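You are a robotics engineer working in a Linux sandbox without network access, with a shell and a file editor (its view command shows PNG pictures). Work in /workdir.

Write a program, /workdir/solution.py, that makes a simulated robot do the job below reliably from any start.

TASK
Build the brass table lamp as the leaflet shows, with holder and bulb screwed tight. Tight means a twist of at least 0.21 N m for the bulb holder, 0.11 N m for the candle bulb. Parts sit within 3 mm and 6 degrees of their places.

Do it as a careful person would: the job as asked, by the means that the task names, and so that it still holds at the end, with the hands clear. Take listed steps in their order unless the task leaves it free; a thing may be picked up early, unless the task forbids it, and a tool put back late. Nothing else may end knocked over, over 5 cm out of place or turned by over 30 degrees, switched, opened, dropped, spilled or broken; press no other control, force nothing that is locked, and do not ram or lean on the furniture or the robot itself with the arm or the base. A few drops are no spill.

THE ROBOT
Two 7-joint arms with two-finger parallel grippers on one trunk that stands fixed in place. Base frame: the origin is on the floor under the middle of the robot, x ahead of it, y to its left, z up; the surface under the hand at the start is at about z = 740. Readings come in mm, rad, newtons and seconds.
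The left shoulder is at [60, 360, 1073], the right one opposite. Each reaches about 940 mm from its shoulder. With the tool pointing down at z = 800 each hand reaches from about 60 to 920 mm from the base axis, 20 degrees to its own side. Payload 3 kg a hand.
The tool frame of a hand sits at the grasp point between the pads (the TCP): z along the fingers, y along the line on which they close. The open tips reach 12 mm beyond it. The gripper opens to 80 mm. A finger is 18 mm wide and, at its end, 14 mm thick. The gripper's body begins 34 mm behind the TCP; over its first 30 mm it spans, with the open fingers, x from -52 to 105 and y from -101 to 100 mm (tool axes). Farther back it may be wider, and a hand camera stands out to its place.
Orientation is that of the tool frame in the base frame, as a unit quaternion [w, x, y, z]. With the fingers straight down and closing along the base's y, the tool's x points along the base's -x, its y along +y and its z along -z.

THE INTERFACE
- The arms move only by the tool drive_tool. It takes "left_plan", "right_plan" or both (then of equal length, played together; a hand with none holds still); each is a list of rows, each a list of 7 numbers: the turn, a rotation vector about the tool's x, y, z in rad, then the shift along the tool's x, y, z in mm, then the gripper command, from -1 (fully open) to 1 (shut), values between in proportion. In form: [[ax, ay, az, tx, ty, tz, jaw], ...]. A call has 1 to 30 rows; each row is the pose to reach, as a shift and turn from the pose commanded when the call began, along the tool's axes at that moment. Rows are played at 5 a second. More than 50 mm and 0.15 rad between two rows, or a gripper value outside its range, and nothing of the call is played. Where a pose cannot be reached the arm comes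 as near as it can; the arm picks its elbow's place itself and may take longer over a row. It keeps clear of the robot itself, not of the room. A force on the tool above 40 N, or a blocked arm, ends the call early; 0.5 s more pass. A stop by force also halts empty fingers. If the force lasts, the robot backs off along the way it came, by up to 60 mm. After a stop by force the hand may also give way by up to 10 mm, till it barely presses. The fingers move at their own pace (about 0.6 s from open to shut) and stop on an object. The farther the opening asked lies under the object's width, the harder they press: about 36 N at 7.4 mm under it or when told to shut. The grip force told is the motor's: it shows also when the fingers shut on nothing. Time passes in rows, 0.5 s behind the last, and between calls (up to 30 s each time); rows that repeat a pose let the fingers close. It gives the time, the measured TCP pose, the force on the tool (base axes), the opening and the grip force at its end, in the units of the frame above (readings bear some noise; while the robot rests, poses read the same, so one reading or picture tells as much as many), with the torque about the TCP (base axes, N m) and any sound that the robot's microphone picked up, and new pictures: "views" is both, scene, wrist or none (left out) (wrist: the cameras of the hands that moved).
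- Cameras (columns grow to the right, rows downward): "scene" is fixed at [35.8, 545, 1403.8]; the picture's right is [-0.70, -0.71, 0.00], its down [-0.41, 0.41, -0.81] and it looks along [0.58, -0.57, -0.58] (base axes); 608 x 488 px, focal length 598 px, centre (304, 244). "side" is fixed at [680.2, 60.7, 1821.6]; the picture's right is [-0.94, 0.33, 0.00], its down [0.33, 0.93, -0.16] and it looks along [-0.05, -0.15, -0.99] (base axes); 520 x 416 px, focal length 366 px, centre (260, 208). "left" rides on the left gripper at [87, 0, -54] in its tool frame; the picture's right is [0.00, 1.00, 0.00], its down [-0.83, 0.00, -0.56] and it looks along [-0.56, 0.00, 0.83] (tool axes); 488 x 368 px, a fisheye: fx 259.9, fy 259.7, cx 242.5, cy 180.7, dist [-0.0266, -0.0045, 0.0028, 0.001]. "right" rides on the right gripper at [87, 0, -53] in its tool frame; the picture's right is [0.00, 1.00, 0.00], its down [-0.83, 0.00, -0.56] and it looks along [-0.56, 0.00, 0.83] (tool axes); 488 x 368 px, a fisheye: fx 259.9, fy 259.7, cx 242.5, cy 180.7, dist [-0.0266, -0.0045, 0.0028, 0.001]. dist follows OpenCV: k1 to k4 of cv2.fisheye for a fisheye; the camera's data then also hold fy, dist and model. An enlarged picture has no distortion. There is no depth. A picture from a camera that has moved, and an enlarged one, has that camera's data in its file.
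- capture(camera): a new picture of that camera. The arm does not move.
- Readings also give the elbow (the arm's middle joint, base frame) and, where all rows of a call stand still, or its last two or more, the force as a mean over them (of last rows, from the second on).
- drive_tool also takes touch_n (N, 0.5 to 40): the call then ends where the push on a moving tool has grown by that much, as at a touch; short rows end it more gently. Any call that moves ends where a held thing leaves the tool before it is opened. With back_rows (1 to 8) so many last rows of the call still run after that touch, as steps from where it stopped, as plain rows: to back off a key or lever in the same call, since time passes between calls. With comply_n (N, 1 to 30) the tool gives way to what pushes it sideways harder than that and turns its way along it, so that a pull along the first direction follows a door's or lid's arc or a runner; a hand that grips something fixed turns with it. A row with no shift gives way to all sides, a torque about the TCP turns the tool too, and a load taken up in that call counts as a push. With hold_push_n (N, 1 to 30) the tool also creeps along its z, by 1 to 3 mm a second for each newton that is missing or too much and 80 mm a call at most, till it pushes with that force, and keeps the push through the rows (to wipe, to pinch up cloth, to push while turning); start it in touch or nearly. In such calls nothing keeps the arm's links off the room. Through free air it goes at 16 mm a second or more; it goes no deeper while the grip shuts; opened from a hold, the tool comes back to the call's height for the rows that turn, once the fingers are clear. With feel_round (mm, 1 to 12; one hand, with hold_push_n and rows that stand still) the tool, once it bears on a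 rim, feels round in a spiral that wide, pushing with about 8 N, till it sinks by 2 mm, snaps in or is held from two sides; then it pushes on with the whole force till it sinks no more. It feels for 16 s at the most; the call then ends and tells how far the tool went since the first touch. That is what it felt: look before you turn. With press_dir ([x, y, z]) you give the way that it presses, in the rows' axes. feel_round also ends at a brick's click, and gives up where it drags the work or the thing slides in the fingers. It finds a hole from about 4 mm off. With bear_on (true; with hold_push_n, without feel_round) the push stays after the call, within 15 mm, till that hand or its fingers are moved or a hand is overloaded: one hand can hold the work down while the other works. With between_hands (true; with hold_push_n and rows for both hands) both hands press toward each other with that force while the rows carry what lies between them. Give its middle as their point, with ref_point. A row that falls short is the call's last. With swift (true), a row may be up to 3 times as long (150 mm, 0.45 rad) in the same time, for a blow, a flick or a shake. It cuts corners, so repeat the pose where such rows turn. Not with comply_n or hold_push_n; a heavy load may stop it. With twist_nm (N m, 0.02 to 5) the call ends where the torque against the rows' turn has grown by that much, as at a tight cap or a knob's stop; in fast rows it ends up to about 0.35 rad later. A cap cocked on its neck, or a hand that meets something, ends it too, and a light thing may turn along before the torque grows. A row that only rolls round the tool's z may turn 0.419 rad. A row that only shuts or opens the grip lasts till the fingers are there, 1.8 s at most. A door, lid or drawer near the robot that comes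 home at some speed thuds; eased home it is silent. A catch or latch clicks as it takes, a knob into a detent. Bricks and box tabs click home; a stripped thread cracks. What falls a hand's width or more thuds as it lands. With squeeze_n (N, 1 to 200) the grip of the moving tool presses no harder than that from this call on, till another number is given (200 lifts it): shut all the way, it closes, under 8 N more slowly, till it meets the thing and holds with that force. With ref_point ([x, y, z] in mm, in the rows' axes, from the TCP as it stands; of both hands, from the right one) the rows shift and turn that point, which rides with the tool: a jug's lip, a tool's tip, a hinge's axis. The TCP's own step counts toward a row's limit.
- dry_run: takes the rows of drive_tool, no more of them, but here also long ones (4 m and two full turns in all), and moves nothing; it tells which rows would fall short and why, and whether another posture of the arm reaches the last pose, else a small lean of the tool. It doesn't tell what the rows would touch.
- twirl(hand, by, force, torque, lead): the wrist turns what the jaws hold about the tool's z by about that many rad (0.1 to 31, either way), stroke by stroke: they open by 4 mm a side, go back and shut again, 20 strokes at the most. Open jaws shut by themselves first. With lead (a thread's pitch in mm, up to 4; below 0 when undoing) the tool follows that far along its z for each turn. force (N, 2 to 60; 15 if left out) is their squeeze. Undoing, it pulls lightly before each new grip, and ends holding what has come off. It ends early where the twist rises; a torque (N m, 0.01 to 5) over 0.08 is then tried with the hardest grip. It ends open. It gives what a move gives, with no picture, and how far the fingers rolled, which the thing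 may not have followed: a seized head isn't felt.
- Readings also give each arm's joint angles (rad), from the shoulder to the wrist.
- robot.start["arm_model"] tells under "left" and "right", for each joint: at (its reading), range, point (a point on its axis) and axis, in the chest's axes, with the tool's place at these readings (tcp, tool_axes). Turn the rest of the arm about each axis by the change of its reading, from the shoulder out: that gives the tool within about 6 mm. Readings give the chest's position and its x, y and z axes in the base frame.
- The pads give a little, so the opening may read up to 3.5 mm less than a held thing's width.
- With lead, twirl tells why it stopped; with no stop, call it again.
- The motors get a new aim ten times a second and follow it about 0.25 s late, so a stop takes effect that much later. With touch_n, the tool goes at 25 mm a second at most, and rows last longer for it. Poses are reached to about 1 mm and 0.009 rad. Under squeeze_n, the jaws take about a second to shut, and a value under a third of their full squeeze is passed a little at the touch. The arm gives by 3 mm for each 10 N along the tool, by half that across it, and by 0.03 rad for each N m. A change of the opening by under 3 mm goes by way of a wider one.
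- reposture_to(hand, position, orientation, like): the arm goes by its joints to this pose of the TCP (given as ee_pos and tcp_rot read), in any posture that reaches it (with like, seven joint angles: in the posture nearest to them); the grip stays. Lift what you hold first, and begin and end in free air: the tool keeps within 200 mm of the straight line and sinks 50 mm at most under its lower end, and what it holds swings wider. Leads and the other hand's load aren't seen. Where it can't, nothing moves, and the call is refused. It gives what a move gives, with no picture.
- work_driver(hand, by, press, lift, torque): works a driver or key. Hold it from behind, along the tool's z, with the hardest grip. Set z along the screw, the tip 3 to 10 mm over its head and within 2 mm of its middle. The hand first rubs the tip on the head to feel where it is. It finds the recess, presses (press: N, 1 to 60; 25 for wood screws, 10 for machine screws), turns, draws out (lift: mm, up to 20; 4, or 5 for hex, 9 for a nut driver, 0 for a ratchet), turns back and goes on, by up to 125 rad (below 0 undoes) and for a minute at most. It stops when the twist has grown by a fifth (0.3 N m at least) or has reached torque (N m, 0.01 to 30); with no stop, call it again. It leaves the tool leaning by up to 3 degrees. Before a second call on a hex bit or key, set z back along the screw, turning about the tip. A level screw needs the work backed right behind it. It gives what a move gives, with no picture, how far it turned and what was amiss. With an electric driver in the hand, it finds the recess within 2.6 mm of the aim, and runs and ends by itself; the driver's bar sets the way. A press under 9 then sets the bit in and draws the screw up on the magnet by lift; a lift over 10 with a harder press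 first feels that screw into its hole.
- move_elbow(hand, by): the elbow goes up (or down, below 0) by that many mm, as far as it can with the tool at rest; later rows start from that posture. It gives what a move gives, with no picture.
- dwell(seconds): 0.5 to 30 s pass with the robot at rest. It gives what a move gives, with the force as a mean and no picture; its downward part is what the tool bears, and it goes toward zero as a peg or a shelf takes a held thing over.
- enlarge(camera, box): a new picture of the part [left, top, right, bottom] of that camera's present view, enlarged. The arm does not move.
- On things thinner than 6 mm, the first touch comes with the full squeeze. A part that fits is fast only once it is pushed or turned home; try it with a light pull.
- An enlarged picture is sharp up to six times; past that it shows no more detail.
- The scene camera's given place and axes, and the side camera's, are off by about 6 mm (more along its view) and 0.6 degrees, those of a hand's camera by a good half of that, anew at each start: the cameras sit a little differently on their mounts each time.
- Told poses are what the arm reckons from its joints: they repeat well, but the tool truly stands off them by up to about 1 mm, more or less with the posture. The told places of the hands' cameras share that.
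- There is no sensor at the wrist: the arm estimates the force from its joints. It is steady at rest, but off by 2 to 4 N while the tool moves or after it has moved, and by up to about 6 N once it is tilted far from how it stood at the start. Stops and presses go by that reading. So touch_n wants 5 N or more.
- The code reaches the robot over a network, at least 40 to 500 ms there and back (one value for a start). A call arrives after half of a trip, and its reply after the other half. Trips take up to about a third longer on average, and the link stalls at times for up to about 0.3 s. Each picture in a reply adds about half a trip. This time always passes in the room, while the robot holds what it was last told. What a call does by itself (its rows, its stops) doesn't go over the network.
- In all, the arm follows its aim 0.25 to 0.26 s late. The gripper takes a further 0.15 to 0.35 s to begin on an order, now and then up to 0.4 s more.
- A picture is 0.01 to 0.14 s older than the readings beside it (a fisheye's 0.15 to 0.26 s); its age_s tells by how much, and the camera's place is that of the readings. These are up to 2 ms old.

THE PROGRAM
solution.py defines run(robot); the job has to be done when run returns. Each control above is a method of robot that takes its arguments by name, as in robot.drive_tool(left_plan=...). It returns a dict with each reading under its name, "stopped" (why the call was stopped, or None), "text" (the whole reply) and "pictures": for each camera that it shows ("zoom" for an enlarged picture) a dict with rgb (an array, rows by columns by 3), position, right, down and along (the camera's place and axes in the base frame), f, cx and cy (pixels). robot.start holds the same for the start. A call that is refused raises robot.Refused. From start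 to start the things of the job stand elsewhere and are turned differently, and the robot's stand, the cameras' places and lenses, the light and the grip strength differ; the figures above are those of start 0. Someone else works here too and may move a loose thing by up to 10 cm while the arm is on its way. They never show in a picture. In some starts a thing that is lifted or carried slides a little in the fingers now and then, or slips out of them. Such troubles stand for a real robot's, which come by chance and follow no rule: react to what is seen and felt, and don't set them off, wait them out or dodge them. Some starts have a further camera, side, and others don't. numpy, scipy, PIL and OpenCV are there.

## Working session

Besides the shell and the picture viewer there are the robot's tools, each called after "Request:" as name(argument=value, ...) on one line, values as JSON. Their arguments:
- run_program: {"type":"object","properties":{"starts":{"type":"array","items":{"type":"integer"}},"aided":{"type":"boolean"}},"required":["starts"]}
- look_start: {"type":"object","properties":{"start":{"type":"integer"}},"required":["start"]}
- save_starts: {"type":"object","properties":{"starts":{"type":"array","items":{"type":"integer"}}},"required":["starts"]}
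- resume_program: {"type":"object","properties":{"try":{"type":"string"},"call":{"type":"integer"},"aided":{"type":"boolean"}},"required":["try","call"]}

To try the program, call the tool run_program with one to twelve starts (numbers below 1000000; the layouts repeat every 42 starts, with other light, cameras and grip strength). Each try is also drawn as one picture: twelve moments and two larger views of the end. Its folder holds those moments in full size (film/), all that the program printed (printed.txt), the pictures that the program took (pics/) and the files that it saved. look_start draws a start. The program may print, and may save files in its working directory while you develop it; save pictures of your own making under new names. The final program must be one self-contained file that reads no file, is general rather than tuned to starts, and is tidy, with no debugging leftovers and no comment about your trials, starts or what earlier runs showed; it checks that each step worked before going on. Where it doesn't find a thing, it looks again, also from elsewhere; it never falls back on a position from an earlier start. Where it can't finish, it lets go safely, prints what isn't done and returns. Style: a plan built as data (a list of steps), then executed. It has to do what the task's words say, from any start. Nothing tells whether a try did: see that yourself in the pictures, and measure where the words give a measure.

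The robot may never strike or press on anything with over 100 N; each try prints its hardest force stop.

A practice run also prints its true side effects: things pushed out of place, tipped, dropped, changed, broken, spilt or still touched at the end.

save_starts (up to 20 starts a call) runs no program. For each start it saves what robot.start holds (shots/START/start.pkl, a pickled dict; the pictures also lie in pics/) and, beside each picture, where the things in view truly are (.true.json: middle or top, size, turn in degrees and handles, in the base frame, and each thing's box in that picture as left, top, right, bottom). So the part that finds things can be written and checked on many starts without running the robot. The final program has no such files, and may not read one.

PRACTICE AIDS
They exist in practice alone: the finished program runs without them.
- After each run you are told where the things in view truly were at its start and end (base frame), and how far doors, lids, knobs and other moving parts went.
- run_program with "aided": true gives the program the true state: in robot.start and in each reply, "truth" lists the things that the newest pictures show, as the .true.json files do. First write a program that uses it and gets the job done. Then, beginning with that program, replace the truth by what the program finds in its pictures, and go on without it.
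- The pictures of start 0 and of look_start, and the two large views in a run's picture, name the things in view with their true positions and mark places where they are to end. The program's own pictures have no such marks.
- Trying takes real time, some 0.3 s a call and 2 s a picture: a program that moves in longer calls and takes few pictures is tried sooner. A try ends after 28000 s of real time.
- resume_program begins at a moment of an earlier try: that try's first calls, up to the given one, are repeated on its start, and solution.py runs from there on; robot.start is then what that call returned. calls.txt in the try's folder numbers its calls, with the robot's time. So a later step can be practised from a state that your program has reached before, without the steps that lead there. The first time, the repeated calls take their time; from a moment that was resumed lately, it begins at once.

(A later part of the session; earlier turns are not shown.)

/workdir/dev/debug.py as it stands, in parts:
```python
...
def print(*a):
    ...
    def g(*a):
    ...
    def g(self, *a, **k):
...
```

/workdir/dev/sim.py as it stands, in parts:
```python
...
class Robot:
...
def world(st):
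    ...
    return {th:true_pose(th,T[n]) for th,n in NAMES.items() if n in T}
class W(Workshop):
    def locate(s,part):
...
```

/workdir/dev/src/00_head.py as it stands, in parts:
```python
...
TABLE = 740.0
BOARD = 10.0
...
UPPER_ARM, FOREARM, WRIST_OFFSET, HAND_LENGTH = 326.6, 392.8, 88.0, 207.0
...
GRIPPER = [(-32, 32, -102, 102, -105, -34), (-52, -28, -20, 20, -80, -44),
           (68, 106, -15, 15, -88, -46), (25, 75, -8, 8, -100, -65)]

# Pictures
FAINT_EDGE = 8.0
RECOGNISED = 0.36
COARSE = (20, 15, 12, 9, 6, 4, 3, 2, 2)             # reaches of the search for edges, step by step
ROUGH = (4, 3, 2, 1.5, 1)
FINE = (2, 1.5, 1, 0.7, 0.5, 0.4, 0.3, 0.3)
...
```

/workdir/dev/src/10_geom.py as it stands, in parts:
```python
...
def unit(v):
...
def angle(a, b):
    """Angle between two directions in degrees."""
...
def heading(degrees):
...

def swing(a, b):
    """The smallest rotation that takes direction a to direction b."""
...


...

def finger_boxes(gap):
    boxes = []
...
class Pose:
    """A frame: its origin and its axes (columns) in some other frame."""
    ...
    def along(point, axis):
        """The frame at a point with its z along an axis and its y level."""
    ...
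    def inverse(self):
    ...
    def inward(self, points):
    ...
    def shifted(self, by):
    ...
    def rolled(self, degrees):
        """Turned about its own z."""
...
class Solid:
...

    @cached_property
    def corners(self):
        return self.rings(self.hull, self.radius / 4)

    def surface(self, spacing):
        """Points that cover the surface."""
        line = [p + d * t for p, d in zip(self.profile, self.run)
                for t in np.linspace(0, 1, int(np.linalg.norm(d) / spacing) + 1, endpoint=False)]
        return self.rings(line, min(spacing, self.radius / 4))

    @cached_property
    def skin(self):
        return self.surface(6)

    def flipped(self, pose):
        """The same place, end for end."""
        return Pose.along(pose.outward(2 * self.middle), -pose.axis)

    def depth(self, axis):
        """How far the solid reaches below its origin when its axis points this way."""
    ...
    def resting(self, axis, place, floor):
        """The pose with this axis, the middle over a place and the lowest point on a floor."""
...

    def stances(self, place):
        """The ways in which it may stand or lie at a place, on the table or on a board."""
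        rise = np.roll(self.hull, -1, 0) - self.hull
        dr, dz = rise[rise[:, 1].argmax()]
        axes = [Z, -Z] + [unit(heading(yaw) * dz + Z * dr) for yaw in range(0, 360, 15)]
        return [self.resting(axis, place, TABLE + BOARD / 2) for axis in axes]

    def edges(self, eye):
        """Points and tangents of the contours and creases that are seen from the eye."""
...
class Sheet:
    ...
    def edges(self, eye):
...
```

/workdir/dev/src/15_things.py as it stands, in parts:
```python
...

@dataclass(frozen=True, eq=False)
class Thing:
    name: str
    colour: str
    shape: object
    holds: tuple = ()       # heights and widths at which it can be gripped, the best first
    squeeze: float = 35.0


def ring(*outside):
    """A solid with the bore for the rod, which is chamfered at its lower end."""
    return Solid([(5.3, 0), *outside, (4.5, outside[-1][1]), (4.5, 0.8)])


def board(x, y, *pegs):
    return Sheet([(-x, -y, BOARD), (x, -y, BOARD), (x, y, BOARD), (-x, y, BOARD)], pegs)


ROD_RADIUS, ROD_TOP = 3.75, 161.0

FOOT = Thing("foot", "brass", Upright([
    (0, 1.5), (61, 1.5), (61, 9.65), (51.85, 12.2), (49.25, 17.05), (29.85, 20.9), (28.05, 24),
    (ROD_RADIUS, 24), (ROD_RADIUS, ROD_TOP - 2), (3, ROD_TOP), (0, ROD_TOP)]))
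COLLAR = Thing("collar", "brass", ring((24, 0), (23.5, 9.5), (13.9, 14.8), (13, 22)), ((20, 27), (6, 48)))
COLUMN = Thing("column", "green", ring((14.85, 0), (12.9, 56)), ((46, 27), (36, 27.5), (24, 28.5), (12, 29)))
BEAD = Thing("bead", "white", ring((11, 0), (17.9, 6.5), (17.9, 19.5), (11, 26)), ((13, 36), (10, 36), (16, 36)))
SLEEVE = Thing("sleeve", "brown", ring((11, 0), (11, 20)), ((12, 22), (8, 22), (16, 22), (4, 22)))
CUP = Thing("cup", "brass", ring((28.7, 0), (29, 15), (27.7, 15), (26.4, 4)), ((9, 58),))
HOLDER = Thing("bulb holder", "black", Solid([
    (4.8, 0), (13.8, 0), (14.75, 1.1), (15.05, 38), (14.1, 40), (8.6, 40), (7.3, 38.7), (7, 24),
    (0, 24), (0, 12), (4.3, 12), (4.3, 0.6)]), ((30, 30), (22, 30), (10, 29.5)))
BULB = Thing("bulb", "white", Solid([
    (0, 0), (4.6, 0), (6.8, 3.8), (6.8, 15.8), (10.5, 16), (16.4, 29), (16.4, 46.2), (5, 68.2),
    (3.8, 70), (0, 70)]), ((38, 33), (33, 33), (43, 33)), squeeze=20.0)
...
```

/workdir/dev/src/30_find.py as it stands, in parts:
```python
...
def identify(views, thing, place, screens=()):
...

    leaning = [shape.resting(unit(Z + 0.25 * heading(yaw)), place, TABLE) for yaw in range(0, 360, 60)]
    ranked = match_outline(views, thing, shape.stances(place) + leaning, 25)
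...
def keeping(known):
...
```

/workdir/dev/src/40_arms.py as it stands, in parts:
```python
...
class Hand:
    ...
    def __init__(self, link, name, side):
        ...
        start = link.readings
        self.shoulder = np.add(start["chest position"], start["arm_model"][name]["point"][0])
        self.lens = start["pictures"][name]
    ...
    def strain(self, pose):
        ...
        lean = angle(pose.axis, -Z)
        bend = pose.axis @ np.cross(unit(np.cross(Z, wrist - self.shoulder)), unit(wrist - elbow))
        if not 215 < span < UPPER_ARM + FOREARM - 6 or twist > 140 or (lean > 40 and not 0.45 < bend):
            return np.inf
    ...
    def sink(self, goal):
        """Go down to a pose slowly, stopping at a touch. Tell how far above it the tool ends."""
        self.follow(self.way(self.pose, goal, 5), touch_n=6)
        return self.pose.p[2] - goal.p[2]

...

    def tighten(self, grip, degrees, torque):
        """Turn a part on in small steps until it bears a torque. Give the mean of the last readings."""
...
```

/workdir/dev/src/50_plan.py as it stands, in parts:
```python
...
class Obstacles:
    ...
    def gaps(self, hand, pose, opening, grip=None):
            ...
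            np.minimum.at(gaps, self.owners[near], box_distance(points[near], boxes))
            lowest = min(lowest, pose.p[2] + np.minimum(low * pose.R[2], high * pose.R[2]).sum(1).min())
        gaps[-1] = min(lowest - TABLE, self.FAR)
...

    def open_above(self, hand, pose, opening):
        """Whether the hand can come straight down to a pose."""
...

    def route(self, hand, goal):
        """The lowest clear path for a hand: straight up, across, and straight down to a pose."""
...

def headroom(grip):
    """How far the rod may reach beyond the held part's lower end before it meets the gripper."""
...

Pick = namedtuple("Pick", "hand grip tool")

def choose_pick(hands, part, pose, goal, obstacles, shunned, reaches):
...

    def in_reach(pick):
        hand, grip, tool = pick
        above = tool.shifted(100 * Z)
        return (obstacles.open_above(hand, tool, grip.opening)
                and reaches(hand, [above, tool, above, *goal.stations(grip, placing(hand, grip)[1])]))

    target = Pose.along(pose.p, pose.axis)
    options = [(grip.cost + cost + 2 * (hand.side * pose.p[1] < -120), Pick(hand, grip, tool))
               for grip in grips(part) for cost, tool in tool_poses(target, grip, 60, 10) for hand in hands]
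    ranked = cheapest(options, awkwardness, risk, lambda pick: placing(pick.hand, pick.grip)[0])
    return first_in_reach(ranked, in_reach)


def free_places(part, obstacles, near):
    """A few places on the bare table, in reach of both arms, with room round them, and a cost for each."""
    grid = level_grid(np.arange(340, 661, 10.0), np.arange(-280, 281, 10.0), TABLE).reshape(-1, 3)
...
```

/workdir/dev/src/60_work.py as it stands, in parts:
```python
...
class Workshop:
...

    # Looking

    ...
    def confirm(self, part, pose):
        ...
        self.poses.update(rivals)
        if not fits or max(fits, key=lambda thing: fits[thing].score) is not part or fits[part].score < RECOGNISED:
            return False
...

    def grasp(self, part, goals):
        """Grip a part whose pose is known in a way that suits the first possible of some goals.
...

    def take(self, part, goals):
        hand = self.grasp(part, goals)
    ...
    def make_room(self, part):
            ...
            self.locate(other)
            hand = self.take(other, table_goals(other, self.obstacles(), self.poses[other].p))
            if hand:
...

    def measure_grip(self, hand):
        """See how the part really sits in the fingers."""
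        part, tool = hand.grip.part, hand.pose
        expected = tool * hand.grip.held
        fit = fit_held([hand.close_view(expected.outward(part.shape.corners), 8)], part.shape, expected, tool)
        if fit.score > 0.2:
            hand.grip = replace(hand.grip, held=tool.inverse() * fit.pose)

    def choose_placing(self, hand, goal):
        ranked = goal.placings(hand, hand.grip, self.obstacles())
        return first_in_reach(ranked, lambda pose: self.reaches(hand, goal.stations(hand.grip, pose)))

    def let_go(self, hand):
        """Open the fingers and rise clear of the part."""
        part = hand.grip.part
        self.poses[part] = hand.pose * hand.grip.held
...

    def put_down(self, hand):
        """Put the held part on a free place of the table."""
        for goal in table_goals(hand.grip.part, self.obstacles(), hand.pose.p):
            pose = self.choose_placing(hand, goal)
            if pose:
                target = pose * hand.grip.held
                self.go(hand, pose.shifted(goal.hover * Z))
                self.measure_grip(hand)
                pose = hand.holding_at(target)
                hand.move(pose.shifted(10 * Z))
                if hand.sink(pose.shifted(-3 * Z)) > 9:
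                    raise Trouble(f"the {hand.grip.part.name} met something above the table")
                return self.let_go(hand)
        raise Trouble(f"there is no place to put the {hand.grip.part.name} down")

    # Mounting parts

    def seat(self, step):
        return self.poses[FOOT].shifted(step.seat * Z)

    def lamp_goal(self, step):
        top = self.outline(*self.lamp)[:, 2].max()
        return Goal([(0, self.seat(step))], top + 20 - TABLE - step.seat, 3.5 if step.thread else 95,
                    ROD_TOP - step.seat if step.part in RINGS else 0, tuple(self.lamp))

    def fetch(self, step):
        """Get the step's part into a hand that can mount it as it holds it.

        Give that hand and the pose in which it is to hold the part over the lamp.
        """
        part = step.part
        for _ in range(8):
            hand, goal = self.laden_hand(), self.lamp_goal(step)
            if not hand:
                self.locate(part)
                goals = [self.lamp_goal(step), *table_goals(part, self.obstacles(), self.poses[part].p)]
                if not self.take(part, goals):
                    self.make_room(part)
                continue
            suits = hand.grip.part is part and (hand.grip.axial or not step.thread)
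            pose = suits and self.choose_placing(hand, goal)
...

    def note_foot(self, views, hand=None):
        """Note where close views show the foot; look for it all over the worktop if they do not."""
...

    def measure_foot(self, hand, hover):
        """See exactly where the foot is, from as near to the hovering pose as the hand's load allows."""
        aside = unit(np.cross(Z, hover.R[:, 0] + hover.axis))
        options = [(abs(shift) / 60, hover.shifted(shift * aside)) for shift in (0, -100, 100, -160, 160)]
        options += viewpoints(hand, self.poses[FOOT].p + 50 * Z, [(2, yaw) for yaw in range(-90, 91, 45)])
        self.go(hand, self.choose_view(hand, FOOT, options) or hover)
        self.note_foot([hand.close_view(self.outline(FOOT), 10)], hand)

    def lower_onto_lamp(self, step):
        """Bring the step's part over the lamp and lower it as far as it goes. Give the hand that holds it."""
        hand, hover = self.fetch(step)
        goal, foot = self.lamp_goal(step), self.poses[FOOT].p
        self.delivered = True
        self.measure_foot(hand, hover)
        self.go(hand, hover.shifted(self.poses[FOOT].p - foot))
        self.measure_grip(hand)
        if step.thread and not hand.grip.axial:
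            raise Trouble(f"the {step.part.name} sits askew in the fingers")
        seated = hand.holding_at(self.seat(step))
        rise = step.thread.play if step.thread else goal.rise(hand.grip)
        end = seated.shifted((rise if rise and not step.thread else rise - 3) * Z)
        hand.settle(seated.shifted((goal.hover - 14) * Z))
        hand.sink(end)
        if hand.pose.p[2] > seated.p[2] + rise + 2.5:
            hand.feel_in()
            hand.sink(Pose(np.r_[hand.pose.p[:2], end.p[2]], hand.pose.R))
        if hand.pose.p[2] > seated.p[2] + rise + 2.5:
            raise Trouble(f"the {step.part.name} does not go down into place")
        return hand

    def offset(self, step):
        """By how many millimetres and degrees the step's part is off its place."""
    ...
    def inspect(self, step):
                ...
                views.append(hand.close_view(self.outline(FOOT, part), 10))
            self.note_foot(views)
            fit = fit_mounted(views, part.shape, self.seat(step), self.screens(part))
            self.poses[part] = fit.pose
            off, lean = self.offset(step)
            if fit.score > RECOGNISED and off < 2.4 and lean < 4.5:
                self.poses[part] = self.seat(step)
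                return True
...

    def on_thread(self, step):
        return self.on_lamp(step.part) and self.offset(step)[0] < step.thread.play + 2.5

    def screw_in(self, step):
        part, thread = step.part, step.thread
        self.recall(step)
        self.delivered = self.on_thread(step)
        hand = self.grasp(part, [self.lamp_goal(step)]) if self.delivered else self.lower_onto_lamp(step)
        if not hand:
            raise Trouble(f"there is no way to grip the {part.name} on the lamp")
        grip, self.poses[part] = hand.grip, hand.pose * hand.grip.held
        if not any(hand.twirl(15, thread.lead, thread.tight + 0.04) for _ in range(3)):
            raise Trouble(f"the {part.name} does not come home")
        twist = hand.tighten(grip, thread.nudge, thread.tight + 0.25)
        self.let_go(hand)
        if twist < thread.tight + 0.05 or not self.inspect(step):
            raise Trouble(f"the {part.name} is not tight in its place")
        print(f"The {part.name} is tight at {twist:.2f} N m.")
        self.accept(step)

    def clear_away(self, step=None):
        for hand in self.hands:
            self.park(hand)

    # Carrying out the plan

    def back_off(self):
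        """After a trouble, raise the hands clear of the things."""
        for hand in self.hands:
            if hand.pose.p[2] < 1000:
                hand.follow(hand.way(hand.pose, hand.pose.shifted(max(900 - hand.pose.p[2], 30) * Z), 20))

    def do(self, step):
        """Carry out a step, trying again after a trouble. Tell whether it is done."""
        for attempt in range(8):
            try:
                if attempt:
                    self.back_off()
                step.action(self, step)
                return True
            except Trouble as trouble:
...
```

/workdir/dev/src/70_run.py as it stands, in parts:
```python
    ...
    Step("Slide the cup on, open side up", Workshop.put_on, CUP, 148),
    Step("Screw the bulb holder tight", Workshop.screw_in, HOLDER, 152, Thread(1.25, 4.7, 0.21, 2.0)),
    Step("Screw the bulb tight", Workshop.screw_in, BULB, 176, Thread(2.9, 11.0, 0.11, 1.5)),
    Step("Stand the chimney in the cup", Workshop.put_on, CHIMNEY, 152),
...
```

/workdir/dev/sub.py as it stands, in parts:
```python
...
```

```bash
cd /workdir/dev; export OMP_NUM_THREADS=1; python3 - <<'E'
from sub import *
sub('00_head.py','RECOGNISED = 0.36\n','RECOGNISED = 0.36                                   # least score of a thing where it should be\nIDENTIFIED = 0.42                                   # and of a loose part, wherever it is\n')
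sub('10_geom.py','''    def stances(self, place):
        """The ways in which it may stand or lie at a place, on the table or on a board."""
        rise = np.roll(self.hull, -1, 0) - self.hull
        dr, dz = rise[rise[:, 1].argmax()]
        axes = [Z, -Z] + [unit(heading(yaw) * dz + Z * dr) for yaw in range(0, 360, 15)]
        return [self.resting(axis, place, TABLE + BOARD / 2) for axis in axes]
''','''    @cached_property
    def tipping_tilt(self):
        """The tilt, in degrees, from which it no longer falls back onto its base."""
        return angle(self.hull[self.hull[:, 1] == 0, 0].max() * X + self.middle, Z)

    @cached_property
    def lying_tilt(self):
        """The tilt, in degrees, at which it lies on its side."""
        sides = np.roll(self.hull, -1, 0) - self.hull
        dr, dz = sides[sides[:, 1].argmax()]
        return angle(dz * X + dr * Z, Z)

    def stances(self, place):
        """The ways in which it may stand or lie at a place, on the table or on a board."""
        axes = [Z, -Z] + [tilted(self.lying_tilt, yaw) for yaw in range(0, 360, 15)]
        return [self.resting(axis, place, TABLE + BOARD / 2) for axis in axes]
''')
sub('10_geom.py','''def swing(a, b):''','''def tilted(degrees, yaw):
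    """The direction that leans so far from straight up, toward a yaw."""
    return np.sin(np.radians(degrees)) * heading(yaw) + np.cos(np.radians(degrees)) * Z


def swing(a, b):''')
sub('30_find.py','shape.resting(unit(Z + 0.25 * heading(yaw)), place, TABLE)','shape.resting(tilted(14, yaw), place, TABLE)')
sub('15_things.py','((9, 58),))','((9, 58), (5, 57.6)))')
between('50_plan.py','@dataclass(frozen=True, eq=False)\nclass Goal','Pick = namedtuple','''@dataclass(frozen=True, eq=False)
class Goal:
    """Where a part is to be put."""
    targets: list           # cost and pose of each place that will do
    hover: float            # the height at which the part is held over its place first
    lean: float             # how far the tool may lean there
    drop: float = 0.0       # how far above its place the part may be let go if need be
    rod: float = 0.0        # how far the rod reaches above the place
    beneath: tuple = ()     # the things that it is put on

    def least_rise(self, grip):
        """How far above its place the part must be let go, to slide down the rest of the rod."""
        return max(self.rod - headroom(grip), 0)

    def above(self, grip, pose):
        """The tool pose in which the part hovers over where it is in this one."""
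        part = pose * grip.held
        return pose.shifted((self.hover - part.p[2] + grip.part.shape.depth(part.axis)) * Z)

    def placings(self, hand, grip, obstacles):
        """Ranked poses of the tool in which to let the part go."""
        least = self.least_rise(grip)
        rises = np.arange(least, max(least, self.drop) + 1, 15)
        options = [(cost + leaning + rise / (50 if self.rod else 10), pose.shifted(rise * Z))
                   for cost, target in self.targets for leaning, pose in tool_poses(target, grip, self.lean, 20)
                   for rise in rises if pose.p[2] + rise > TABLE + hand_depth(pose)]
        return cheapest(options, hand.strain, lambda pose: hand.strain(self.above(grip, pose)),
                        lambda pose: obstacles.risk(hand, pose, grip.opening, self.beneath))


''')
sub('50_plan.py','''def headroom(grip):''','''def hand_depth(pose):
    """How far the gripper's body and the wrist reach below the TCP."""
    return max(box_depth(GRIPPER, pose), 70 + 165 * pose.axis[2])


def headroom(grip):''')
sub('10_geom.py','''def finger_boxes(gap):''','''def box_depth(boxes, pose):
    """How far some boxes that are given in a frame reach below its origin."""
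    boxes = np.asarray(boxes)
    return -np.minimum(boxes[:, ::2] * pose.R[2], boxes[:, 1::2] * pose.R[2]).sum(1).min()


def finger_boxes(gap):''')
sub('50_plan.py','''            lowest = min(lowest, pose.p[2] + np.minimum(low * pose.R[2], high * pose.R[2]).sum(1).min())''','''            lowest = min(lowest, pose.p[2] - box_depth(boxes, pose))''')
between('50_plan.py','''    def in_reach(pick):''','def free_places','''    def in_reach(pick):
        hand, grip, tool = pick
        above, end = tool.shifted(100 * Z), placing(hand, grip)[1]
        return (obstacles.open_above(hand, tool, grip.opening)
                and reaches(hand, [above, tool, above, goal.above(grip, end), end]))

    targets = [Pose.along(pose.p, pose.axis), part.shape.flipped(pose)][:1 + part.shape.reversible]
    options = [(grip.cost + cost + 2 * (hand.side * pose.p[1] < -120), Pick(hand, grip, tool))
               for target, grip, hand in product(targets, grips(part), hands)
               for cost, tool in tool_poses(target, grip, 60, 10)]
    ranked = cheapest(options, awkwardness, risk, lambda pick: placing(pick.hand, pick.grip)[0])
    return first_in_reach(ranked, in_reach)


''')
between('50_plan.py','def free_places',None,'''def free_places(part, obstacles, bounds, near):
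    """A few places on the bare table, in reach of both arms, with room round them, and a cost for each."""
    grid = level_grid(np.arange(340, 721, 10.0), np.arange(-320, 321, 10.0), TABLE).reshape(-1, 3)
    size = max(part.shape.radius, part.shape.middle[2])
    room = cKDTree(obstacles.points[:, :2]).query(grid[:, :2])[0] - size
    cost = np.exp((60 - room) / 25) + np.linalg.norm(grid - near, axis=1) / 400 + np.abs(grid[:, 1]) / 200
    cost[(room < 12) | ~within(bounds, grid, size + 60)] = np.inf
    places = []
    while len(places) < 6 and cost.min() < np.inf:
        places.append((cost.min(), grid[cost.argmin()]))
        cost[np.linalg.norm(grid - places[-1][1], axis=1) < 70] = np.inf
    return places


def table_goals(part, places):
    """How a part may be put down to be gripped anew: so that it comes to stand, or else to lie."""
    def goal(tilts, drop):
        axes = [(4 * rank, tilted(tilt, yaw)) for rank, tilt in enumerate(tilts)
                for yaw in range(0, 360, 45 if tilt else 360)]
        targets = [(cost + extra, part.shape.resting(axis, place, TABLE))
                   for cost, place in places for extra, axis in axes]
        return Goal(targets, TABLE + 25 + drop, 85, drop)

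    tipping, lying = part.shape.tipping_tilt, part.shape.lying_tilt
    goals = [goal([0, 0.45 * tipping], 0), goal([lying, lying + 20], 0)]
    if tipping > 60:
        goals[1] = goal([0.6 * tipping, 0.85 * tipping], 30)
    return goals


def viewpoints(hand, point, yaws, sidesteps=(0,)):
    """Tool poses from which the hand's camera looks at a point, or to one side of it, each with a cost."""
    outward = unit((point - hand.shoulder) * [1, 1, 0])
    options = []
    for (cost, yaw), lean, distance, aside in product(yaws, (0, 0.25, 0.5), (230, 300, 370), sidesteps):
        R = pointing(hand.easy_yaw(point) + yaw, unit(lean * outward - Z))
        camera = Pose(np.zeros(3), R) * hand.camera.mount
        options.append((cost + 2 * lean + distance / 100 + abs(aside) / 100,
                        Pose(point - distance * camera.axis - camera.p + aside * R[:, 1], R)))
    return options
''')
between('40_arms.py','    def tighten(self','    # Looking','''    def tighten(self, grip, degrees, enough):
        """Turn a part on in small steps, bearing down on it. Give the greatest twist that it has borne.

        The arm reads twists with an offset and with much noise: the offset is taken with the
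        fingers open, and three readings in a row count as one.
        """
        self.move(self.pose.rolled(-25))
        idle = np.mean([self.nudge(degrees) for _ in range(6)][2:])
        self.shut(grip, 200)
        self.move(self.pose.shifted(-2.5 * Z))
        twists, borne = [], 0.0
        while len(twists) < 12 and (borne < enough or len(twists) < 6):
            twists.append(self.nudge(degrees) - idle)
            borne = max(borne, sum(twists[-3:]) / 3)
        self.open(grip.opening)
        self.move(self.pose.shifted(2.5 * Z))
        return borne

''')
sub('60_work.py','fits[part].score < RECOGNISED','fits[part].score < IDENTIFIED')
between('60_work.py','    def grasp(self','    def take(self','''    def table_goals(self, part, near):
        return table_goals(part, free_places(part, self.obstacles(), self.bounds, near))

    def aim(self, hand, part):
        """By how much a part is off its known place, as the hand sees it from just above."""
        pose = self.poses[part]
        view = hand.close_view(self.outline(part), 10)
        fit = fit_pose([view], part.shape, pose, ROUGH + FINE, keeping(pose), self.screens(part))
        if fit.score < 0.25 or np.linalg.norm(fit.pose.p - pose.p) > 5:
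            raise Trouble(f"the {part.name} is not where it was")
        return (fit.pose.p - pose.p) * [1, 1, 0]

    def grasp(self, part, goals, loose=True):
        """Grip a part whose pose is known in a way that suits the first possible of some goals.

        Give the hand that holds it, or None if there is no such way.
        """
        obstacles, pose = self.obstacles(), self.poses[part]
        picks = (choose_pick(self.hands, part, pose, goal, obstacles, self.shunned, self.reaches) for goal in goals)
        hand, grip, tool = next(filter(None, picks), (None,) * 3)
        if not hand:
            return None
        hand.open(grip.opening)
        self.go(hand, tool.shifted(28 * Z))
        if loose:
            tool = tool.shifted(self.aim(hand, part))
        hand.move(tool.shifted(24 * Z))
        self.shunned.append(tool)
        if hand.sink(tool) > 2:
            raise Trouble(f"the fingers met something beside the {part.name}")
        hand.settle(tool)
        hand.shut(grip, part.squeeze)
        self.shunned.clear()
        del self.poses[part]
        return hand

''')
sub('60_work.py','table_goals(other, self.obstacles(), self.poses[other].p)','self.table_goals(other, self.poses[other].p)')
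between('60_work.py','    def measure_grip(self','    def let_go(self','''    def measure_grip(self, hand):
        """See how the part really sits in the fingers. Small offsets are partly errors of the picture."""
        shape, held, tool = hand.grip.part.shape, hand.grip.held, hand.pose
        fit = fit_held([hand.close_view((tool * held).outward(shape.corners), 8)], shape, tool * held, tool)
        if fit.score > 0.2:
            seen = tool.inverse() * fit.pose
            offset = seen.outward(shape.middle) - held.outward(shape.middle)
            doubt = np.array([0.35, 0.2, 1]) * np.exp(-(np.linalg.norm(offset) / 2.5) ** 4)
            hand.grip = replace(hand.grip, held=seen.shifted(-doubt * offset))

    def choose_placing(self, hand, goal):
        ranked = goal.placings(hand, hand.grip, self.obstacles())
        return first_in_reach(ranked, lambda pose: self.reaches(hand, [goal.above(hand.grip, pose), pose]))

''')
between('60_work.py','    def put_down(self','    def note_foot(self','''    def put_down(self, hand):
        """Put the held part on a free place of the table."""
        for goal in self.table_goals(hand.grip.part, hand.pose.p):
            pose = self.choose_placing(hand, goal)
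            if pose:
                target = pose * hand.grip.held
                self.go(hand, goal.above(hand.grip, pose))
                self.measure_grip(hand)
                pose = hand.holding_at(target)
                hand.move(pose.shifted(10 * Z))
                if hand.sink(pose.shifted(-1.5 * Z)) > 7:
                    raise Trouble(f"the {hand.grip.part.name} met something above the table")
                return self.let_go(hand)
        raise Trouble(f"there is no place to put the {hand.grip.part.name} down")

    # Mounting parts

    def seat(self, step):
        return self.poses[FOOT].shifted(step.seat * Z)

    def lamp_goals(self, step):
        """How a part may be put on the lamp. One that is to be screwed is best held from straight above."""
        rod = ROD_TOP - step.seat if step.part in RINGS else 0
        goal = Goal([(0, self.seat(step))], self.outline(*self.lamp)[:, 2].max() + 20, 95,
                    min(rod - 20, 80), rod, tuple(self.lamp))
        return [replace(goal, lean=3.5), goal] if step.thread else [goal]

    def fetch(self, step):
        """Get the step's part into a hand that can mount it as it holds it.

        Give that hand and the pose in which it is to let the part go.
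        """
        part = step.part
        for _ in range(8):
            hand = self.laden_hand()
            if not hand:
                self.locate(part)
                if not self.take(part, self.lamp_goals(step) + self.table_goals(part, self.poses[part].p)):
                    self.make_room(part)
                continue
            pose = hand.grip.part is part and self.choose_placing(hand, self.lamp_goals(step)[-1])
            if pose:
                return hand, pose
            self.put_down(hand)
        raise Trouble(f"no grip on the {part.name} suits")

''')
between('60_work.py','    def measure_foot(self','    def offset(self','''    def measure_foot(self, hand, hover):
        """See exactly where the foot is, from as near to the hovering pose as the hand's load allows."""
        sidesteps = (0, -100, 100, -160, 160)
        yaws = [(2, yaw) for yaw in range(-90, 91, 45)]
        options = [(abs(aside) / 60, hover.shifted(aside * hover.R[:, 1])) for aside in sidesteps]
        options += viewpoints(hand, self.poses[FOOT].p + 50 * Z, yaws, sidesteps)
        self.go(hand, self.choose_view(hand, FOOT, options) or hover)
        self.note_foot([hand.close_view(self.outline(FOOT), 10)], hand)

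    def lower_onto_lamp(self, step):
        """Bring the step's part over the lamp and lower it as far as it goes. Give the hand that holds it."""
        hand, pose = self.fetch(step)
        goal, seat = self.lamp_goals(step)[-1], self.seat(step)
        hover, rise = goal.above(hand.grip, pose), (pose * hand.grip.held).p[2] - seat.p[2]
        self.delivered = True
        self.measure_foot(hand, hover)
        self.go(hand, hover.shifted(self.seat(step).p - seat.p))
        self.measure_grip(hand)
        seated = hand.holding_at(self.seat(step))
        rise = max(rise, goal.least_rise(hand.grip))
        end = seated.p[2] + rise + (step.thread.play if step.thread else 0)
        hand.settle(goal.above(hand.grip, seated).shifted(-14 * Z))
        for last in (False, True):
            hand.sink(Pose(np.r_[hand.pose.p[:2], end - (3 if rise < 1 else 0)], hand.pose.R))
            if hand.pose.p[2] < end + 2.5:
                return hand
            if not last:
                hand.feel_in()
        raise Trouble(f"the {step.part.name} does not go down into place")

''')
sub('60_work.py','''            self.note_foot(views)
            fit = fit_mounted(views, part.shape, self.seat(step), self.screens(part))
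            self.poses[part] = fit.pose
            off, lean = self.offset(step)
            if fit.score > RECOGNISED and off < 2.4 and lean < 4.5:''','''            self.note_foot(views)
            foot = fit_pose(views, FOOT.shape, self.poses[FOOT], FINE, standing(TABLE, 0.1), self.screens(FOOT))
            fit = fit_mounted(views, part.shape, self.seat(step), self.screens(part))
            self.poses[part] = fit.pose.shifted(self.poses[FOOT].p - foot.pose.p)
            off, lean = self.offset(step)
            if fit.score > RECOGNISED and off < 2.6 and lean < 4.5:''')
between('60_work.py','    def on_thread(self','    def clear_away(self','''    def on_thread(self, step):
        """Whether the step's part stands with its lower end on its thread, however far it is screwed."""
        if step.part not in self.poses:
            return False
        x, y, z = self.seat(step).inward(self.poses[step.part].p)
        return np.hypot(x, y) < 4 and z < step.thread.play + 3 and angle(self.poses[step.part].axis, Z) < 12

    def grip_on_thread(self, step):
        """Get the step's part onto its thread and into a hand that holds it from straight above."""
        part = step.part
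        self.recall(step)
        if not self.on_thread(step):
            hand = self.lower_onto_lamp(step)
            if hand.grip.axial:
                return hand
            self.let_go(hand)
            self.inspect(step)
            if not self.on_thread(step):
                raise Trouble(f"the {part.name} does not stay on its thread")
        self.delivered = True
        self.poses[part] = self.poses[FOOT].shifted((self.poses[part].p[2] - TABLE) * Z)
        hand = self.grasp(part, self.lamp_goals(step)[:1], loose=False)
        if not hand:
            raise Trouble(f"there is no way to grip the {part.name} on the lamp")
        return hand

    def screw_in(self, step):
        part, thread = step.part, step.thread
        hand = self.grip_on_thread(step)
        grip, self.poses[part] = hand.grip, hand.pose * hand.grip.held
        if not any(hand.twirl(15, thread.lead, thread.tight + 0.04) for _ in range(3)):
            raise Trouble(f"the {part.name} does not come home")
        twists = (hand.tighten(grip, thread.nudge, thread.tight + 0.25) for _ in range(3))
        twist = next((twist for twist in twists if twist > thread.tight + 0.08), None)
        hand.move(hand.pose.shifted(40 * Z), 12)
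        if twist is None or not self.inspect(step):
            raise Trouble(f"the {part.name} is not tight in its place")
        print(f"The {part.name} is tight at {twist:.2f} N m.")
        self.accept(step)

''')
sub('70_run.py','Thread(1.25, 4.7, 0.21, 2.0)','Thread(1.25, 4.7, 0.21, 3)')
sub('70_run.py','Thread(2.9, 11.0, 0.11, 1.5)','Thread(2.9, 9.5, 0.11, 2)')
E
for s in 0 3 4 9 25 32 2 18 36; do ./lg.sh ../runs/019_start$s 'do Screw|sunk|twirl' 120 | grep -A4 'Screw the bulb tight' | cut -c1-130| sed -n 3,4p; done
```

```text
 390 713.0 sunk [569.1 -7.7 965.5] short 0.1 F [ 1.6 -2.7 -3.6]
 391 769.4 twirl {'hand': 'right', 'by': 15, 'force': 15, 'lead': 2.9, 'torque': 0.15} [569.1, -7.5, 960.4] F [1.8, -1.2
 393 760.7 sunk [715. -74.6 964.4] short -0.5 F [ 0.1 -1.6 0.8]
 394 815.0 twirl {'hand': 'right', 'by': 15, 'force': 15, 'lead': 2.9, 'torque': 0.15} [714.9, -74.5, 957.7] F [-0.4, -1
 397 791.4 sunk [597. 4.2 964.8] short -0.1 F [ 1.9 -1.3 1.6]
 398 848.9 twirl {'hand': 'right', 'by': 15, 'force': 15, 'lead': 2.9, 'torque': 0.15} [597.1, 4.4, 958.8] F [1.6, 0.3, 
 605 1083.8 sunk [608.1 -81.9 967. ] short 0.3 F [-0.1 0.5 1.3]
 606 1138.8 twirl {'hand': 'right', 'by': 15, 'force': 15, 'lead': 2.9, 'torque': 0.15} [608.7, -81.8, 960.4] F [0.7, -0
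 832 1324.0 sunk [554. 17.6 964.6] short 0.0 F [0.9 1.3 2. ]
 833 1377.6 twirl {'hand': 'right', 'by': 15, 'force': 15, 'lead': 2.9, 'torque': 0.15} [554.1, 18.0, 957.6] F [0.5, -0.
 488 832.1 sunk [712.1 -44.4 965.3] short 0.1 F [ 1.4 -0.3 -1.9]
 489 886.8 twirl {'hand': 'right', 'by': 15, 'force': 15, 'lead': 2.9, 'torque': 0.15} [712.0, -44.2, 959.0] F [0.8, 0.2
1275 2260.9 sunk [680. 18.1 965. ] short -0.2 F [-1.1 -0.6 -1.4]
1276 2316.5 twirl {'hand': 'right', 'by': 15, 'force': 15, 'lead': 2.9, 'torque': 0.15} [679.6, 18.5, 958.5] F [-1.1, 0.
 390 700.2 sunk [589.7 -50.1 969.4] short 1.8 F [-1.5 1.5 -2.6]
 391 757.3 twirl {'hand': 'right', 'by': 15, 'force': 15, 'lead': 2.9, 'torque': 0.15} [589.4, -49.8, 963.6] F [-0.8, 0.
 466 847.1 sunk [511.9 -35.9 965.1] short 0.2 F [2.5 1.2 2.2]
 467 902.1 twirl {'hand': 'right', 'by': 15, 'force': 15, 'lead': 2.9, 'torque': 0.15} [512.0, -36.0, 958.7] F [-1.1, 0.
```

```bash
cd /workdir/dev; export OMP_NUM_THREADS=1; python3 - <<'E'
from sub import *
sub('70_run.py','Thread(2.9, 9.5,','Thread(2.9, 9.0,')
sub('40_arms.py','        self.move(self.pose.rolled(-25))\n','        self.move(Pose(self.pose.p, pointing(self.easy_yaw(self.pose.p) + 25, self.pose.axis)), 40)\n')
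s=open('sim.py').read()
s=s[:s.index('class W(Workshop)')]+'''
_shut=Hand.shut
def shut(s,grip,f): s.link.robot.w=grip.width; _shut(s,grip,f)
Hand.shut=shut
Hand.twirl=lambda s,*a:(setattr(s,'grip',None),True)[1]
Hand.tighten=lambda s,g,*a:(s.open(g.opening),1)[1]
Hand.close_view=lambda s,*a:None
OUT=[]
_cp=choose_pick
def choose_pick(hands,part,pose,goal,ob,*a):
    t0=time.time(); r=_cp(hands,part,pose,goal,ob,*a); dt=time.time()-t0; ts='/%.0fs'%dt if dt>6 else ''
    if not r: OUT.append('-'+ts); return r
    hand,grip,tool=r; g=np.sort(ob.gaps(hand,tool,grip.opening))
    OUT.append(part.name[-6:]+('/l%.0f'%angle(tool.axis,-Z) if angle(tool.axis,-Z)>1 else '')+('/f%.0f'%angle(grip.held.axis,-Z) if angle(grip.held.axis,-Z)>1 else '')+('/g%.0f'%g[0] if g[0]<3 else '')+ts+('/base' if grip.width==48 else ''))
    return r
import dv; dv.choose_pick=choose_pick; dv.print=lambda *a:None
class W(Workshop):
    def locate(s,part):
        h=s.nearest_hand(s.poses[part].p); n=len(list(s.look_round(h,part,(-85,0,85))))
        if n<3: OUT.append('(%d views)'%n)
    def measure_grip(s,hand): pass
    def aim(s,hand,part): return np.zeros(3)
    def note_foot(s,views,hand=None): pass
    def put_down(s,hand):
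        part=hand.grip.part; Workshop.put_down(s,hand); p=s.poses[part]; t=angle(p.axis,Z); sh=part.shape
        OUT.append('down(%.0f,%.0f,t%.0f,h%.0f,l%.0f)'%(*p.p[:2],t,p.p[2]-sh.depth(p.axis)-TABLE,angle(hand.pose.axis,-Z)))
        s.poses[part]=sh.resting(Z if t<sh.tipping_tilt else tilted(sh.lying_tilt,np.degrees(np.arctan2(p.axis[1],p.axis[0]))),s.middle(part),TABLE)
    def inspect(s,step):
        r=s.poses[step.part].p[2]-TABLE-step.seat
        if r>12 and step.part not in (COLLAR,): OUT.append('rise%.0f'%r)
        s.poses[step.part]=s.seat(step)
        n=len(list(s.look_round(s.busy_hand(),step.part,(-45,45),s.poses[FOOT].p+.6*(step.seat+step.part.shape.height)*Z)))
        if n<2: OUT.append('(insp %d)'%n)
        return True
if __name__=='__main__':
  mode=sys.argv[1]
  for st in map(int,sys.argv[2:]):
    R=Robot(st); w=W(R); w.poses=world(st); OUT.clear(); t0=time.time(); rng=np.random.default_rng(st)
    w.bounds=(np.array([290,-600]),np.array([1100,600]))
    for step in PLAN[1:-1]:
        try:
            part=step.part; sh=part.shape
            if mode!='as' and not (mode=='lie' and part in (COLLAR,CUP)):
                ob=Obstacles({k:v for k,v in w.poses.items() if k is not part}); pl=free_places(part,ob,w.bounds,w.poses[part].p)
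                w.poses[part]=sh.resting(-Z if mode=='flip' and part not in (BULB,SHADE,CHIMNEY) else tilted(sh.lying_tilt,rng.uniform(0,360)),pl[rng.integers(len(pl))][1],TABLE)
            step.action(w,step)
        except Trouble as e:
            OUT.append('TROUBLE(%s)'%e)
            for h in w.hands: h.grip=None; h.move(h.pose.shifted(150*Z))
            w.poses[part]=w.seat(step); w.accept(step)
    print(st,' '.join(OUT),'sim %.0f cpu %.0f'%(R.t,time.time()-t0),flush=True)
'''
open('sim.py','w').write(s)
E
(timeout 550 python3 sim.py as 2 18 5 12 19 13 > a.out 2>&1 & timeout 550 python3 sim.py lie 1 3 7 > b.out 2>&1; wait); cat a.out b.out
```

```text
2 collar column/l32/f60 bead sleeve/l20/f20 cup - - holder/l20/f70 down(384,-146,t16,h-2,l54) holder bulb himney shade sim 495 cpu 26
18 collar column rise35 bead sleeve cup holder bulb himney/l30/f60 shade sim 420 cpu 10
5 collar column/l30/f30 rise32 bead sleeve cup holder bulb himney shade/l10/f10/g3 sim 446 cpu 10
12 collar column/l10/f10 rise35 bead sleeve cup - holder/l20/f20 holder bulb himney shade sim 462 cpu 16
19 collar/l10/f10 column rise35 bead sleeve cup - holder/l20/f20 holder bulb himney shade sim 468 cpu 16
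13 collar column rise35 bead sleeve cup holder bulb himney shade sim 423 cpu 8
1 collar column/l22/f70 bead/l20/f70 - - - himney/13s down(710,320,t0,h-2,l0) sleeve/l20/f70 cup - holder/l30/f60 holder - bulb/l19/f50 bulb himney/l30/f60 - - - TROUBLE(there is no way to take the shade) sim 554 cpu 68
3 collar/l10/f10 column/l42/f50/7s bead/l40/f50 sleeve/l30/f60 cup - holder/l30/f60 holder - bulb/l19/f50 bulb himney/l40/f50 - - - TROUBLE(there is no way to take the shade) sim 491 cpu 42
7 collar column/l32/f60 bead/l30/f60 sleeve/l20/f70 cup - holder/l30/f60 holder - bulb/l19/f50 bulb himney/l30/f60 - - - TROUBLE(there is no way to take the shade) sim 485 cpu 38
```

```bash
cd /workdir/dev; export OMP_NUM_THREADS=1; python3 - <<'E'
from sub import *
sub('40_arms.py','''        bend = pose.axis @ np.cross(unit(np.cross(Z, wrist - self.shoulder)), unit(wrist - elbow))
        if not 215 < span < UPPER_ARM + FOREARM - 6 or twist > 140 or (lean > 40 and not 0.45 < bend):''','''        hinge = unit(np.cross(Z, wrist - self.shoulder))
        bend = pose.axis @ np.cross(hinge, unit(wrist - elbow))
        straight = lean > 40 and bend + 0.4 * abs(pose.axis @ hinge) < 0.45
        if not 215 < span < UPPER_ARM + FOREARM - 6 or twist > 140 or straight:''')
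E
cat > t32.py <<'E'
from sim import *
for p in PARTS:
    d={}
    for g in grips(p):
        t=round(np.degrees(np.arctan2(-g.held.axis[0],-g.held.axis[2])))
        h=round(g.held.inward(np.array([0,0,0.]))[2]/1)
        d.setdefault(g.cost//0.8 if 0 else g.width,set()).add(t)
    print(p.name,'tip %.0f lie %.0f'%(p.shape.tipping_tilt,p.shape.lying_tilt),{k:(min(v),max(v),len(v)) for k,v in d.items()},len(grips(p)))
print({h:[(j['range']) for j in start(0)['arm_model'][h]] if isinstance(start(0)['arm_model'][h],list) else start(0)['arm_model'][h]['range'] for h in ('left',)})
R=Robot(1); w=W(R); w.poses={FOOT:world(1)[FOOT]}; w.bounds=(np.array([290,-600]),np.array([1100,600]))
for yaw in range(0,360,45):
    w.poses[SHADE]=p=SHADE.shape.resting(tilted(SHADE.shape.lying_tilt,yaw),np.array([560,-220,0.]),TABLE); OUT.clear()
    for g in w.lamp_goals(PLAN[-2]):
        g=replace(g,hover=1024); choose_pick(w.hands,SHADE,p,g,w.obstacles(),[],w.reaches)
    print(yaw,p.outward(89*Z),OUT)
E
python3 t32.py
```

```text
shade tip 55 lie 115 {16: (-90, 80, 18)} 236
chimney tip 24 lie 90 {50: (-180, 170, 36)} 440
column tip 28 lie 92 {27: (-120, 120, 25), 27.5: (-180, 170, 36), 28.5: (-180, 170, 36), 29: (-180, 170, 27)} 676
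bulb tip 7 lie 69 {33: (-180, 170, 36)} 548
bead tip 40 lie 90 {36: (-180, 170, 36)} 648
cup tip 75 lie 89 {58: (-180, 170, 36), 57.6: (-180, 170, 36)} 432
collar tip 65 lie 130 {27: (-20, 20, 5), 48: (-180, 170, 36)} 226
bulb holder tip 35 lie 90 {30: (-180, 170, 36), 29.5: (-180, 170, 36)} 640
sleeve tip 48 lie 90 {22: (-180, 170, 36)} 864
{'left': [[-2.86234, 2.86234], [-1.72788, 1.72788], [-2.86234, 2.86234], [0.10472, 3.03687], [-2.86234, 2.86234], [-0.57596, 3.12414], [-3.64774, 2.07694]]}
0 [ 597.96 -220.    761.86] ['-']
45 [ 586.85 -193.15  761.86] ['-']
90 [ 560.   -182.04  761.86] ['-']
135 [ 533.15 -193.15  761.86] ['-']
180 [ 522.04 -220.    761.86] ['-']
225 [ 533.15 -246.85  761.86] ['-']
270 [ 560.   -257.96  761.86] ['-']
315 [ 586.85 -246.85  761.86] ['-']
```

```bash
cd /workdir/dev; export OMP_NUM_THREADS=1; python3 - <<'E'
from sub import *
between('10_geom.py','''    @cached_property
    def lying_tilt(self):''','    def edges(self, eye):','''    @cached_property
    def lying_tilts(self):
        """The tilts, in degrees, at which it can lie on its side, the most level first."""
        sides = np.roll(self.hull, -1, 0) - self.hull
        tilts = [angle(dz * X + dr * Z, Z) for corner, (dr, dz) in zip(self.hull, sides)
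                 if dz > 12 and 0 < (self.middle[::2] - corner) @ (dr, dz) < dr * dr + dz * dz]
        return sorted(tilts, key=lambda tilt: abs(tilt - 90))

    def stances(self, place):
        """The ways in which it may stand or lie at a place, on the table or on a board."""
        axes = [Z, -Z] + [tilted(tilt, yaw) for tilt in self.lying_tilts for yaw in range(0, 360, 15)]
        return [self.resting(axis, place, TABLE + BOARD / 2) for axis in axes]

''')
sub('50_plan.py','part.shape.lying_tilt\n','part.shape.lying_tilts[0]\n')
between('50_plan.py','    def open_above(self','    def route(self','''    def entry(self, hand, pose, opening):
        """The side from which the hand can come to a pose: from above, else along its fingers, or None."""
        for side in (Z, -pose.axis):
            offsets = [8 * side, 16 * side] + [STAND_OFF * side + lift * Z for lift in (0, 10, 25, 50)]
            if all(self.gaps(hand, pose.shifted(offset), opening).min() > 1.8 for offset in offsets):
                return side
        return None

''')
sub('50_plan.py','''        return (obstacles.open_above(hand, tool, grip.opening)
''','''        return (obstacles.entry(hand, tool, grip.opening) is not None
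''')
sub('00_head.py','''
# Pictures''','''STAND_OFF = 28.0        # how far from a part the fingers pause to take aim

# Pictures''')
sub('60_work.py','''        hand.open(grip.opening)
        self.go(hand, tool.shifted(28 * Z))
        if loose:
            tool = tool.shifted(self.aim(hand, part))
        hand.move(tool.shifted(24 * Z))''','''        side = obstacles.entry(hand, tool, grip.opening)
        hand.open(grip.opening)
        self.go(hand, tool.shifted(STAND_OFF * side))
        if loose:
            tool = tool.shifted(self.aim(hand, part))
        hand.move(tool.shifted((STAND_OFF - 4) * side))''')
sub('40_arms.py','''        """Go down to a pose slowly, stopping at a touch. Tell how far above it the tool ends."""
        self.follow(self.way(self.pose, goal, 5), touch_n=6)
        return self.pose.p[2] - goal.p[2]''','''        """Go down to a pose slowly, stopping at a touch. Tell how far short of it the tool ends."""
        direction = unit(goal.p - self.pose.p)
        self.follow(self.way(self.pose, goal, 5), touch_n=6)
        return (goal.p - self.pose.p) @ direction''')
E
sed -i 's/lying_tilt,/lying_tilts[0],/g; s/lying_tilt)/lying_tilts[0])/g' sim.py t32.py; sed -i 's/p.shape.lying_tilts\[0\])/0)/' t32.py;  python3 -c "
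from dv import *
for p in PARTS: print(p.name,np.array(p.shape.lying_tilts))"; python3 t32.py | tail -8
```

```text
shade [115.32 139.79]
chimney [90.]
column [91.99]
bulb [90.   69.15]
bead [90.]
cup [88.85]
collar [130.03]
bulb holder [89.53]
sleeve [90.]
0 [ 597.96 -220.    761.86] ['shade/l45/f70']
45 [ 586.85 -193.15  761.86] ['shade/l55/f60']
90 [ 560.   -182.04  761.86] ['shade/l37/f80']
135 [ 533.15 -193.15  761.86] ['shade/l46/f70']
180 [ 522.04 -220.    761.86] ['shade/l45/f70']
225 [ 533.15 -246.85  761.86] ['shade/l35/f80']
270 [ 560.   -257.96  761.86] ['shade/l35/f80']
315 [ 586.85 -246.85  761.86] ['shade/l55/f60']
```

```bash
cd /workdir/dev; export OMP_NUM_THREADS=1; (timeout 560 python3 sim.py flip 2 18 5 > a.out 2>&1 & timeout 560 python3 sim.py lie 1 2 5 12 30 > b.out 2>&1; wait); cat a.out b.out
```

```text
2 - - - sleeve/l20/f20/7s down(370,-50,t0,h-2,l20) - - - sleeve down(370,-50,t0,h-2,l0) - - - sleeve down(370,-50,t0,h-2,l0) - - - sleeve down(370,-50,t0,h-2,l0) - - - sleeve down(370,-50,t0,h-2,l0) - - - sleeve down(370,-50,t0,h-2,l0) - - - sleeve down(370,-50,t0,h-2,l0) - - - sleeve down(370,-50,t0,h-2,l0) TROUBLE(no grip on the collar suits) -/8s -/8s column/l40/f140/11s down(408,200,t92,h-2,l48) column/l22/f70/8s -/10s -/11s bead/l20/f160/13s down(370,228,t110,h-2,l50) bead/l30/f60 -/13s -/14s sleeve/l30/f150/16s down(370,-79,t110,h-2,l40) sleeve/l30/f60 -/7s -/7s -/6s himney down(410,20,t0,h-2,l0) -/7s -/7s -/7s himney down(410,20,t0,h-2,l0) -/7s -/7s -/7s himney down(410,20,t0,h-2,l0) -/7s -/7s -/7s himney down(410,20,t0,h-2,l0) -/6s -/7s -/7s himney down(410,20,t0,h-2,l0) -/7s -/7s -/7s himney down(410,20,t0,h-2,l0) -/7s -/7s -/7s himney down(410,20,t0,h-2,l0) -/7s -/7s -/7s himney down(410,20,t0,h-2,l0) TROUBLE(no grip on the cup suits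) -/12s -/12s -/12s holder/l40/f140/14s down(366,-134,t90,h-2,l50) - holder/l20/f70 holder - bulb/l40/f50 bulb himney/l40/f50 shade/l55/f60 sim 1523 cpu 498
1 collar column/l22/f70/6s bead/l20/f70 - - - himney/12s down(710,320,t0,h-2,l0) sleeve/l20/f70 cup - holder/l30/f60 holder - bulb/l30/f60 bulb himney/l30/f60 shade/l32/f90 sim 596 cpu 69
2 collar column/l22/f70 bead/l30/f60 - - sleeve/f90 down(370,-50,t90,h-2,l0) sleeve/l10/f80 cup - holder/l30/f60 holder - bulb/l30/f60 bulb himney/l40/f50 shade/l55/f60 sim 593 cpu 40
5 collar column/l22/f70 bead/l20/f70 sleeve/l20/f70 cup - holder/l30/f60 holder - bulb/l30/f60 bulb himney/l30/f60 shade/l55/f60 sim 580 cpu 40
12 collar column/l42/f50 bead/l40/f50 sleeve/l30/f60 cup - holder/l40/f50 holder - bulb/l30/f60 bulb himney/l30/f60 shade/l46/f70 sim 536 cpu 29
30 collar column/l32/f60 bead/l30/f60 sleeve/l20/f70 cup - holder/l30/f60 holder - bulb/l30/f60 bulb himney/l30/f60 shade/l55/f60 sim 582 cpu 33
```

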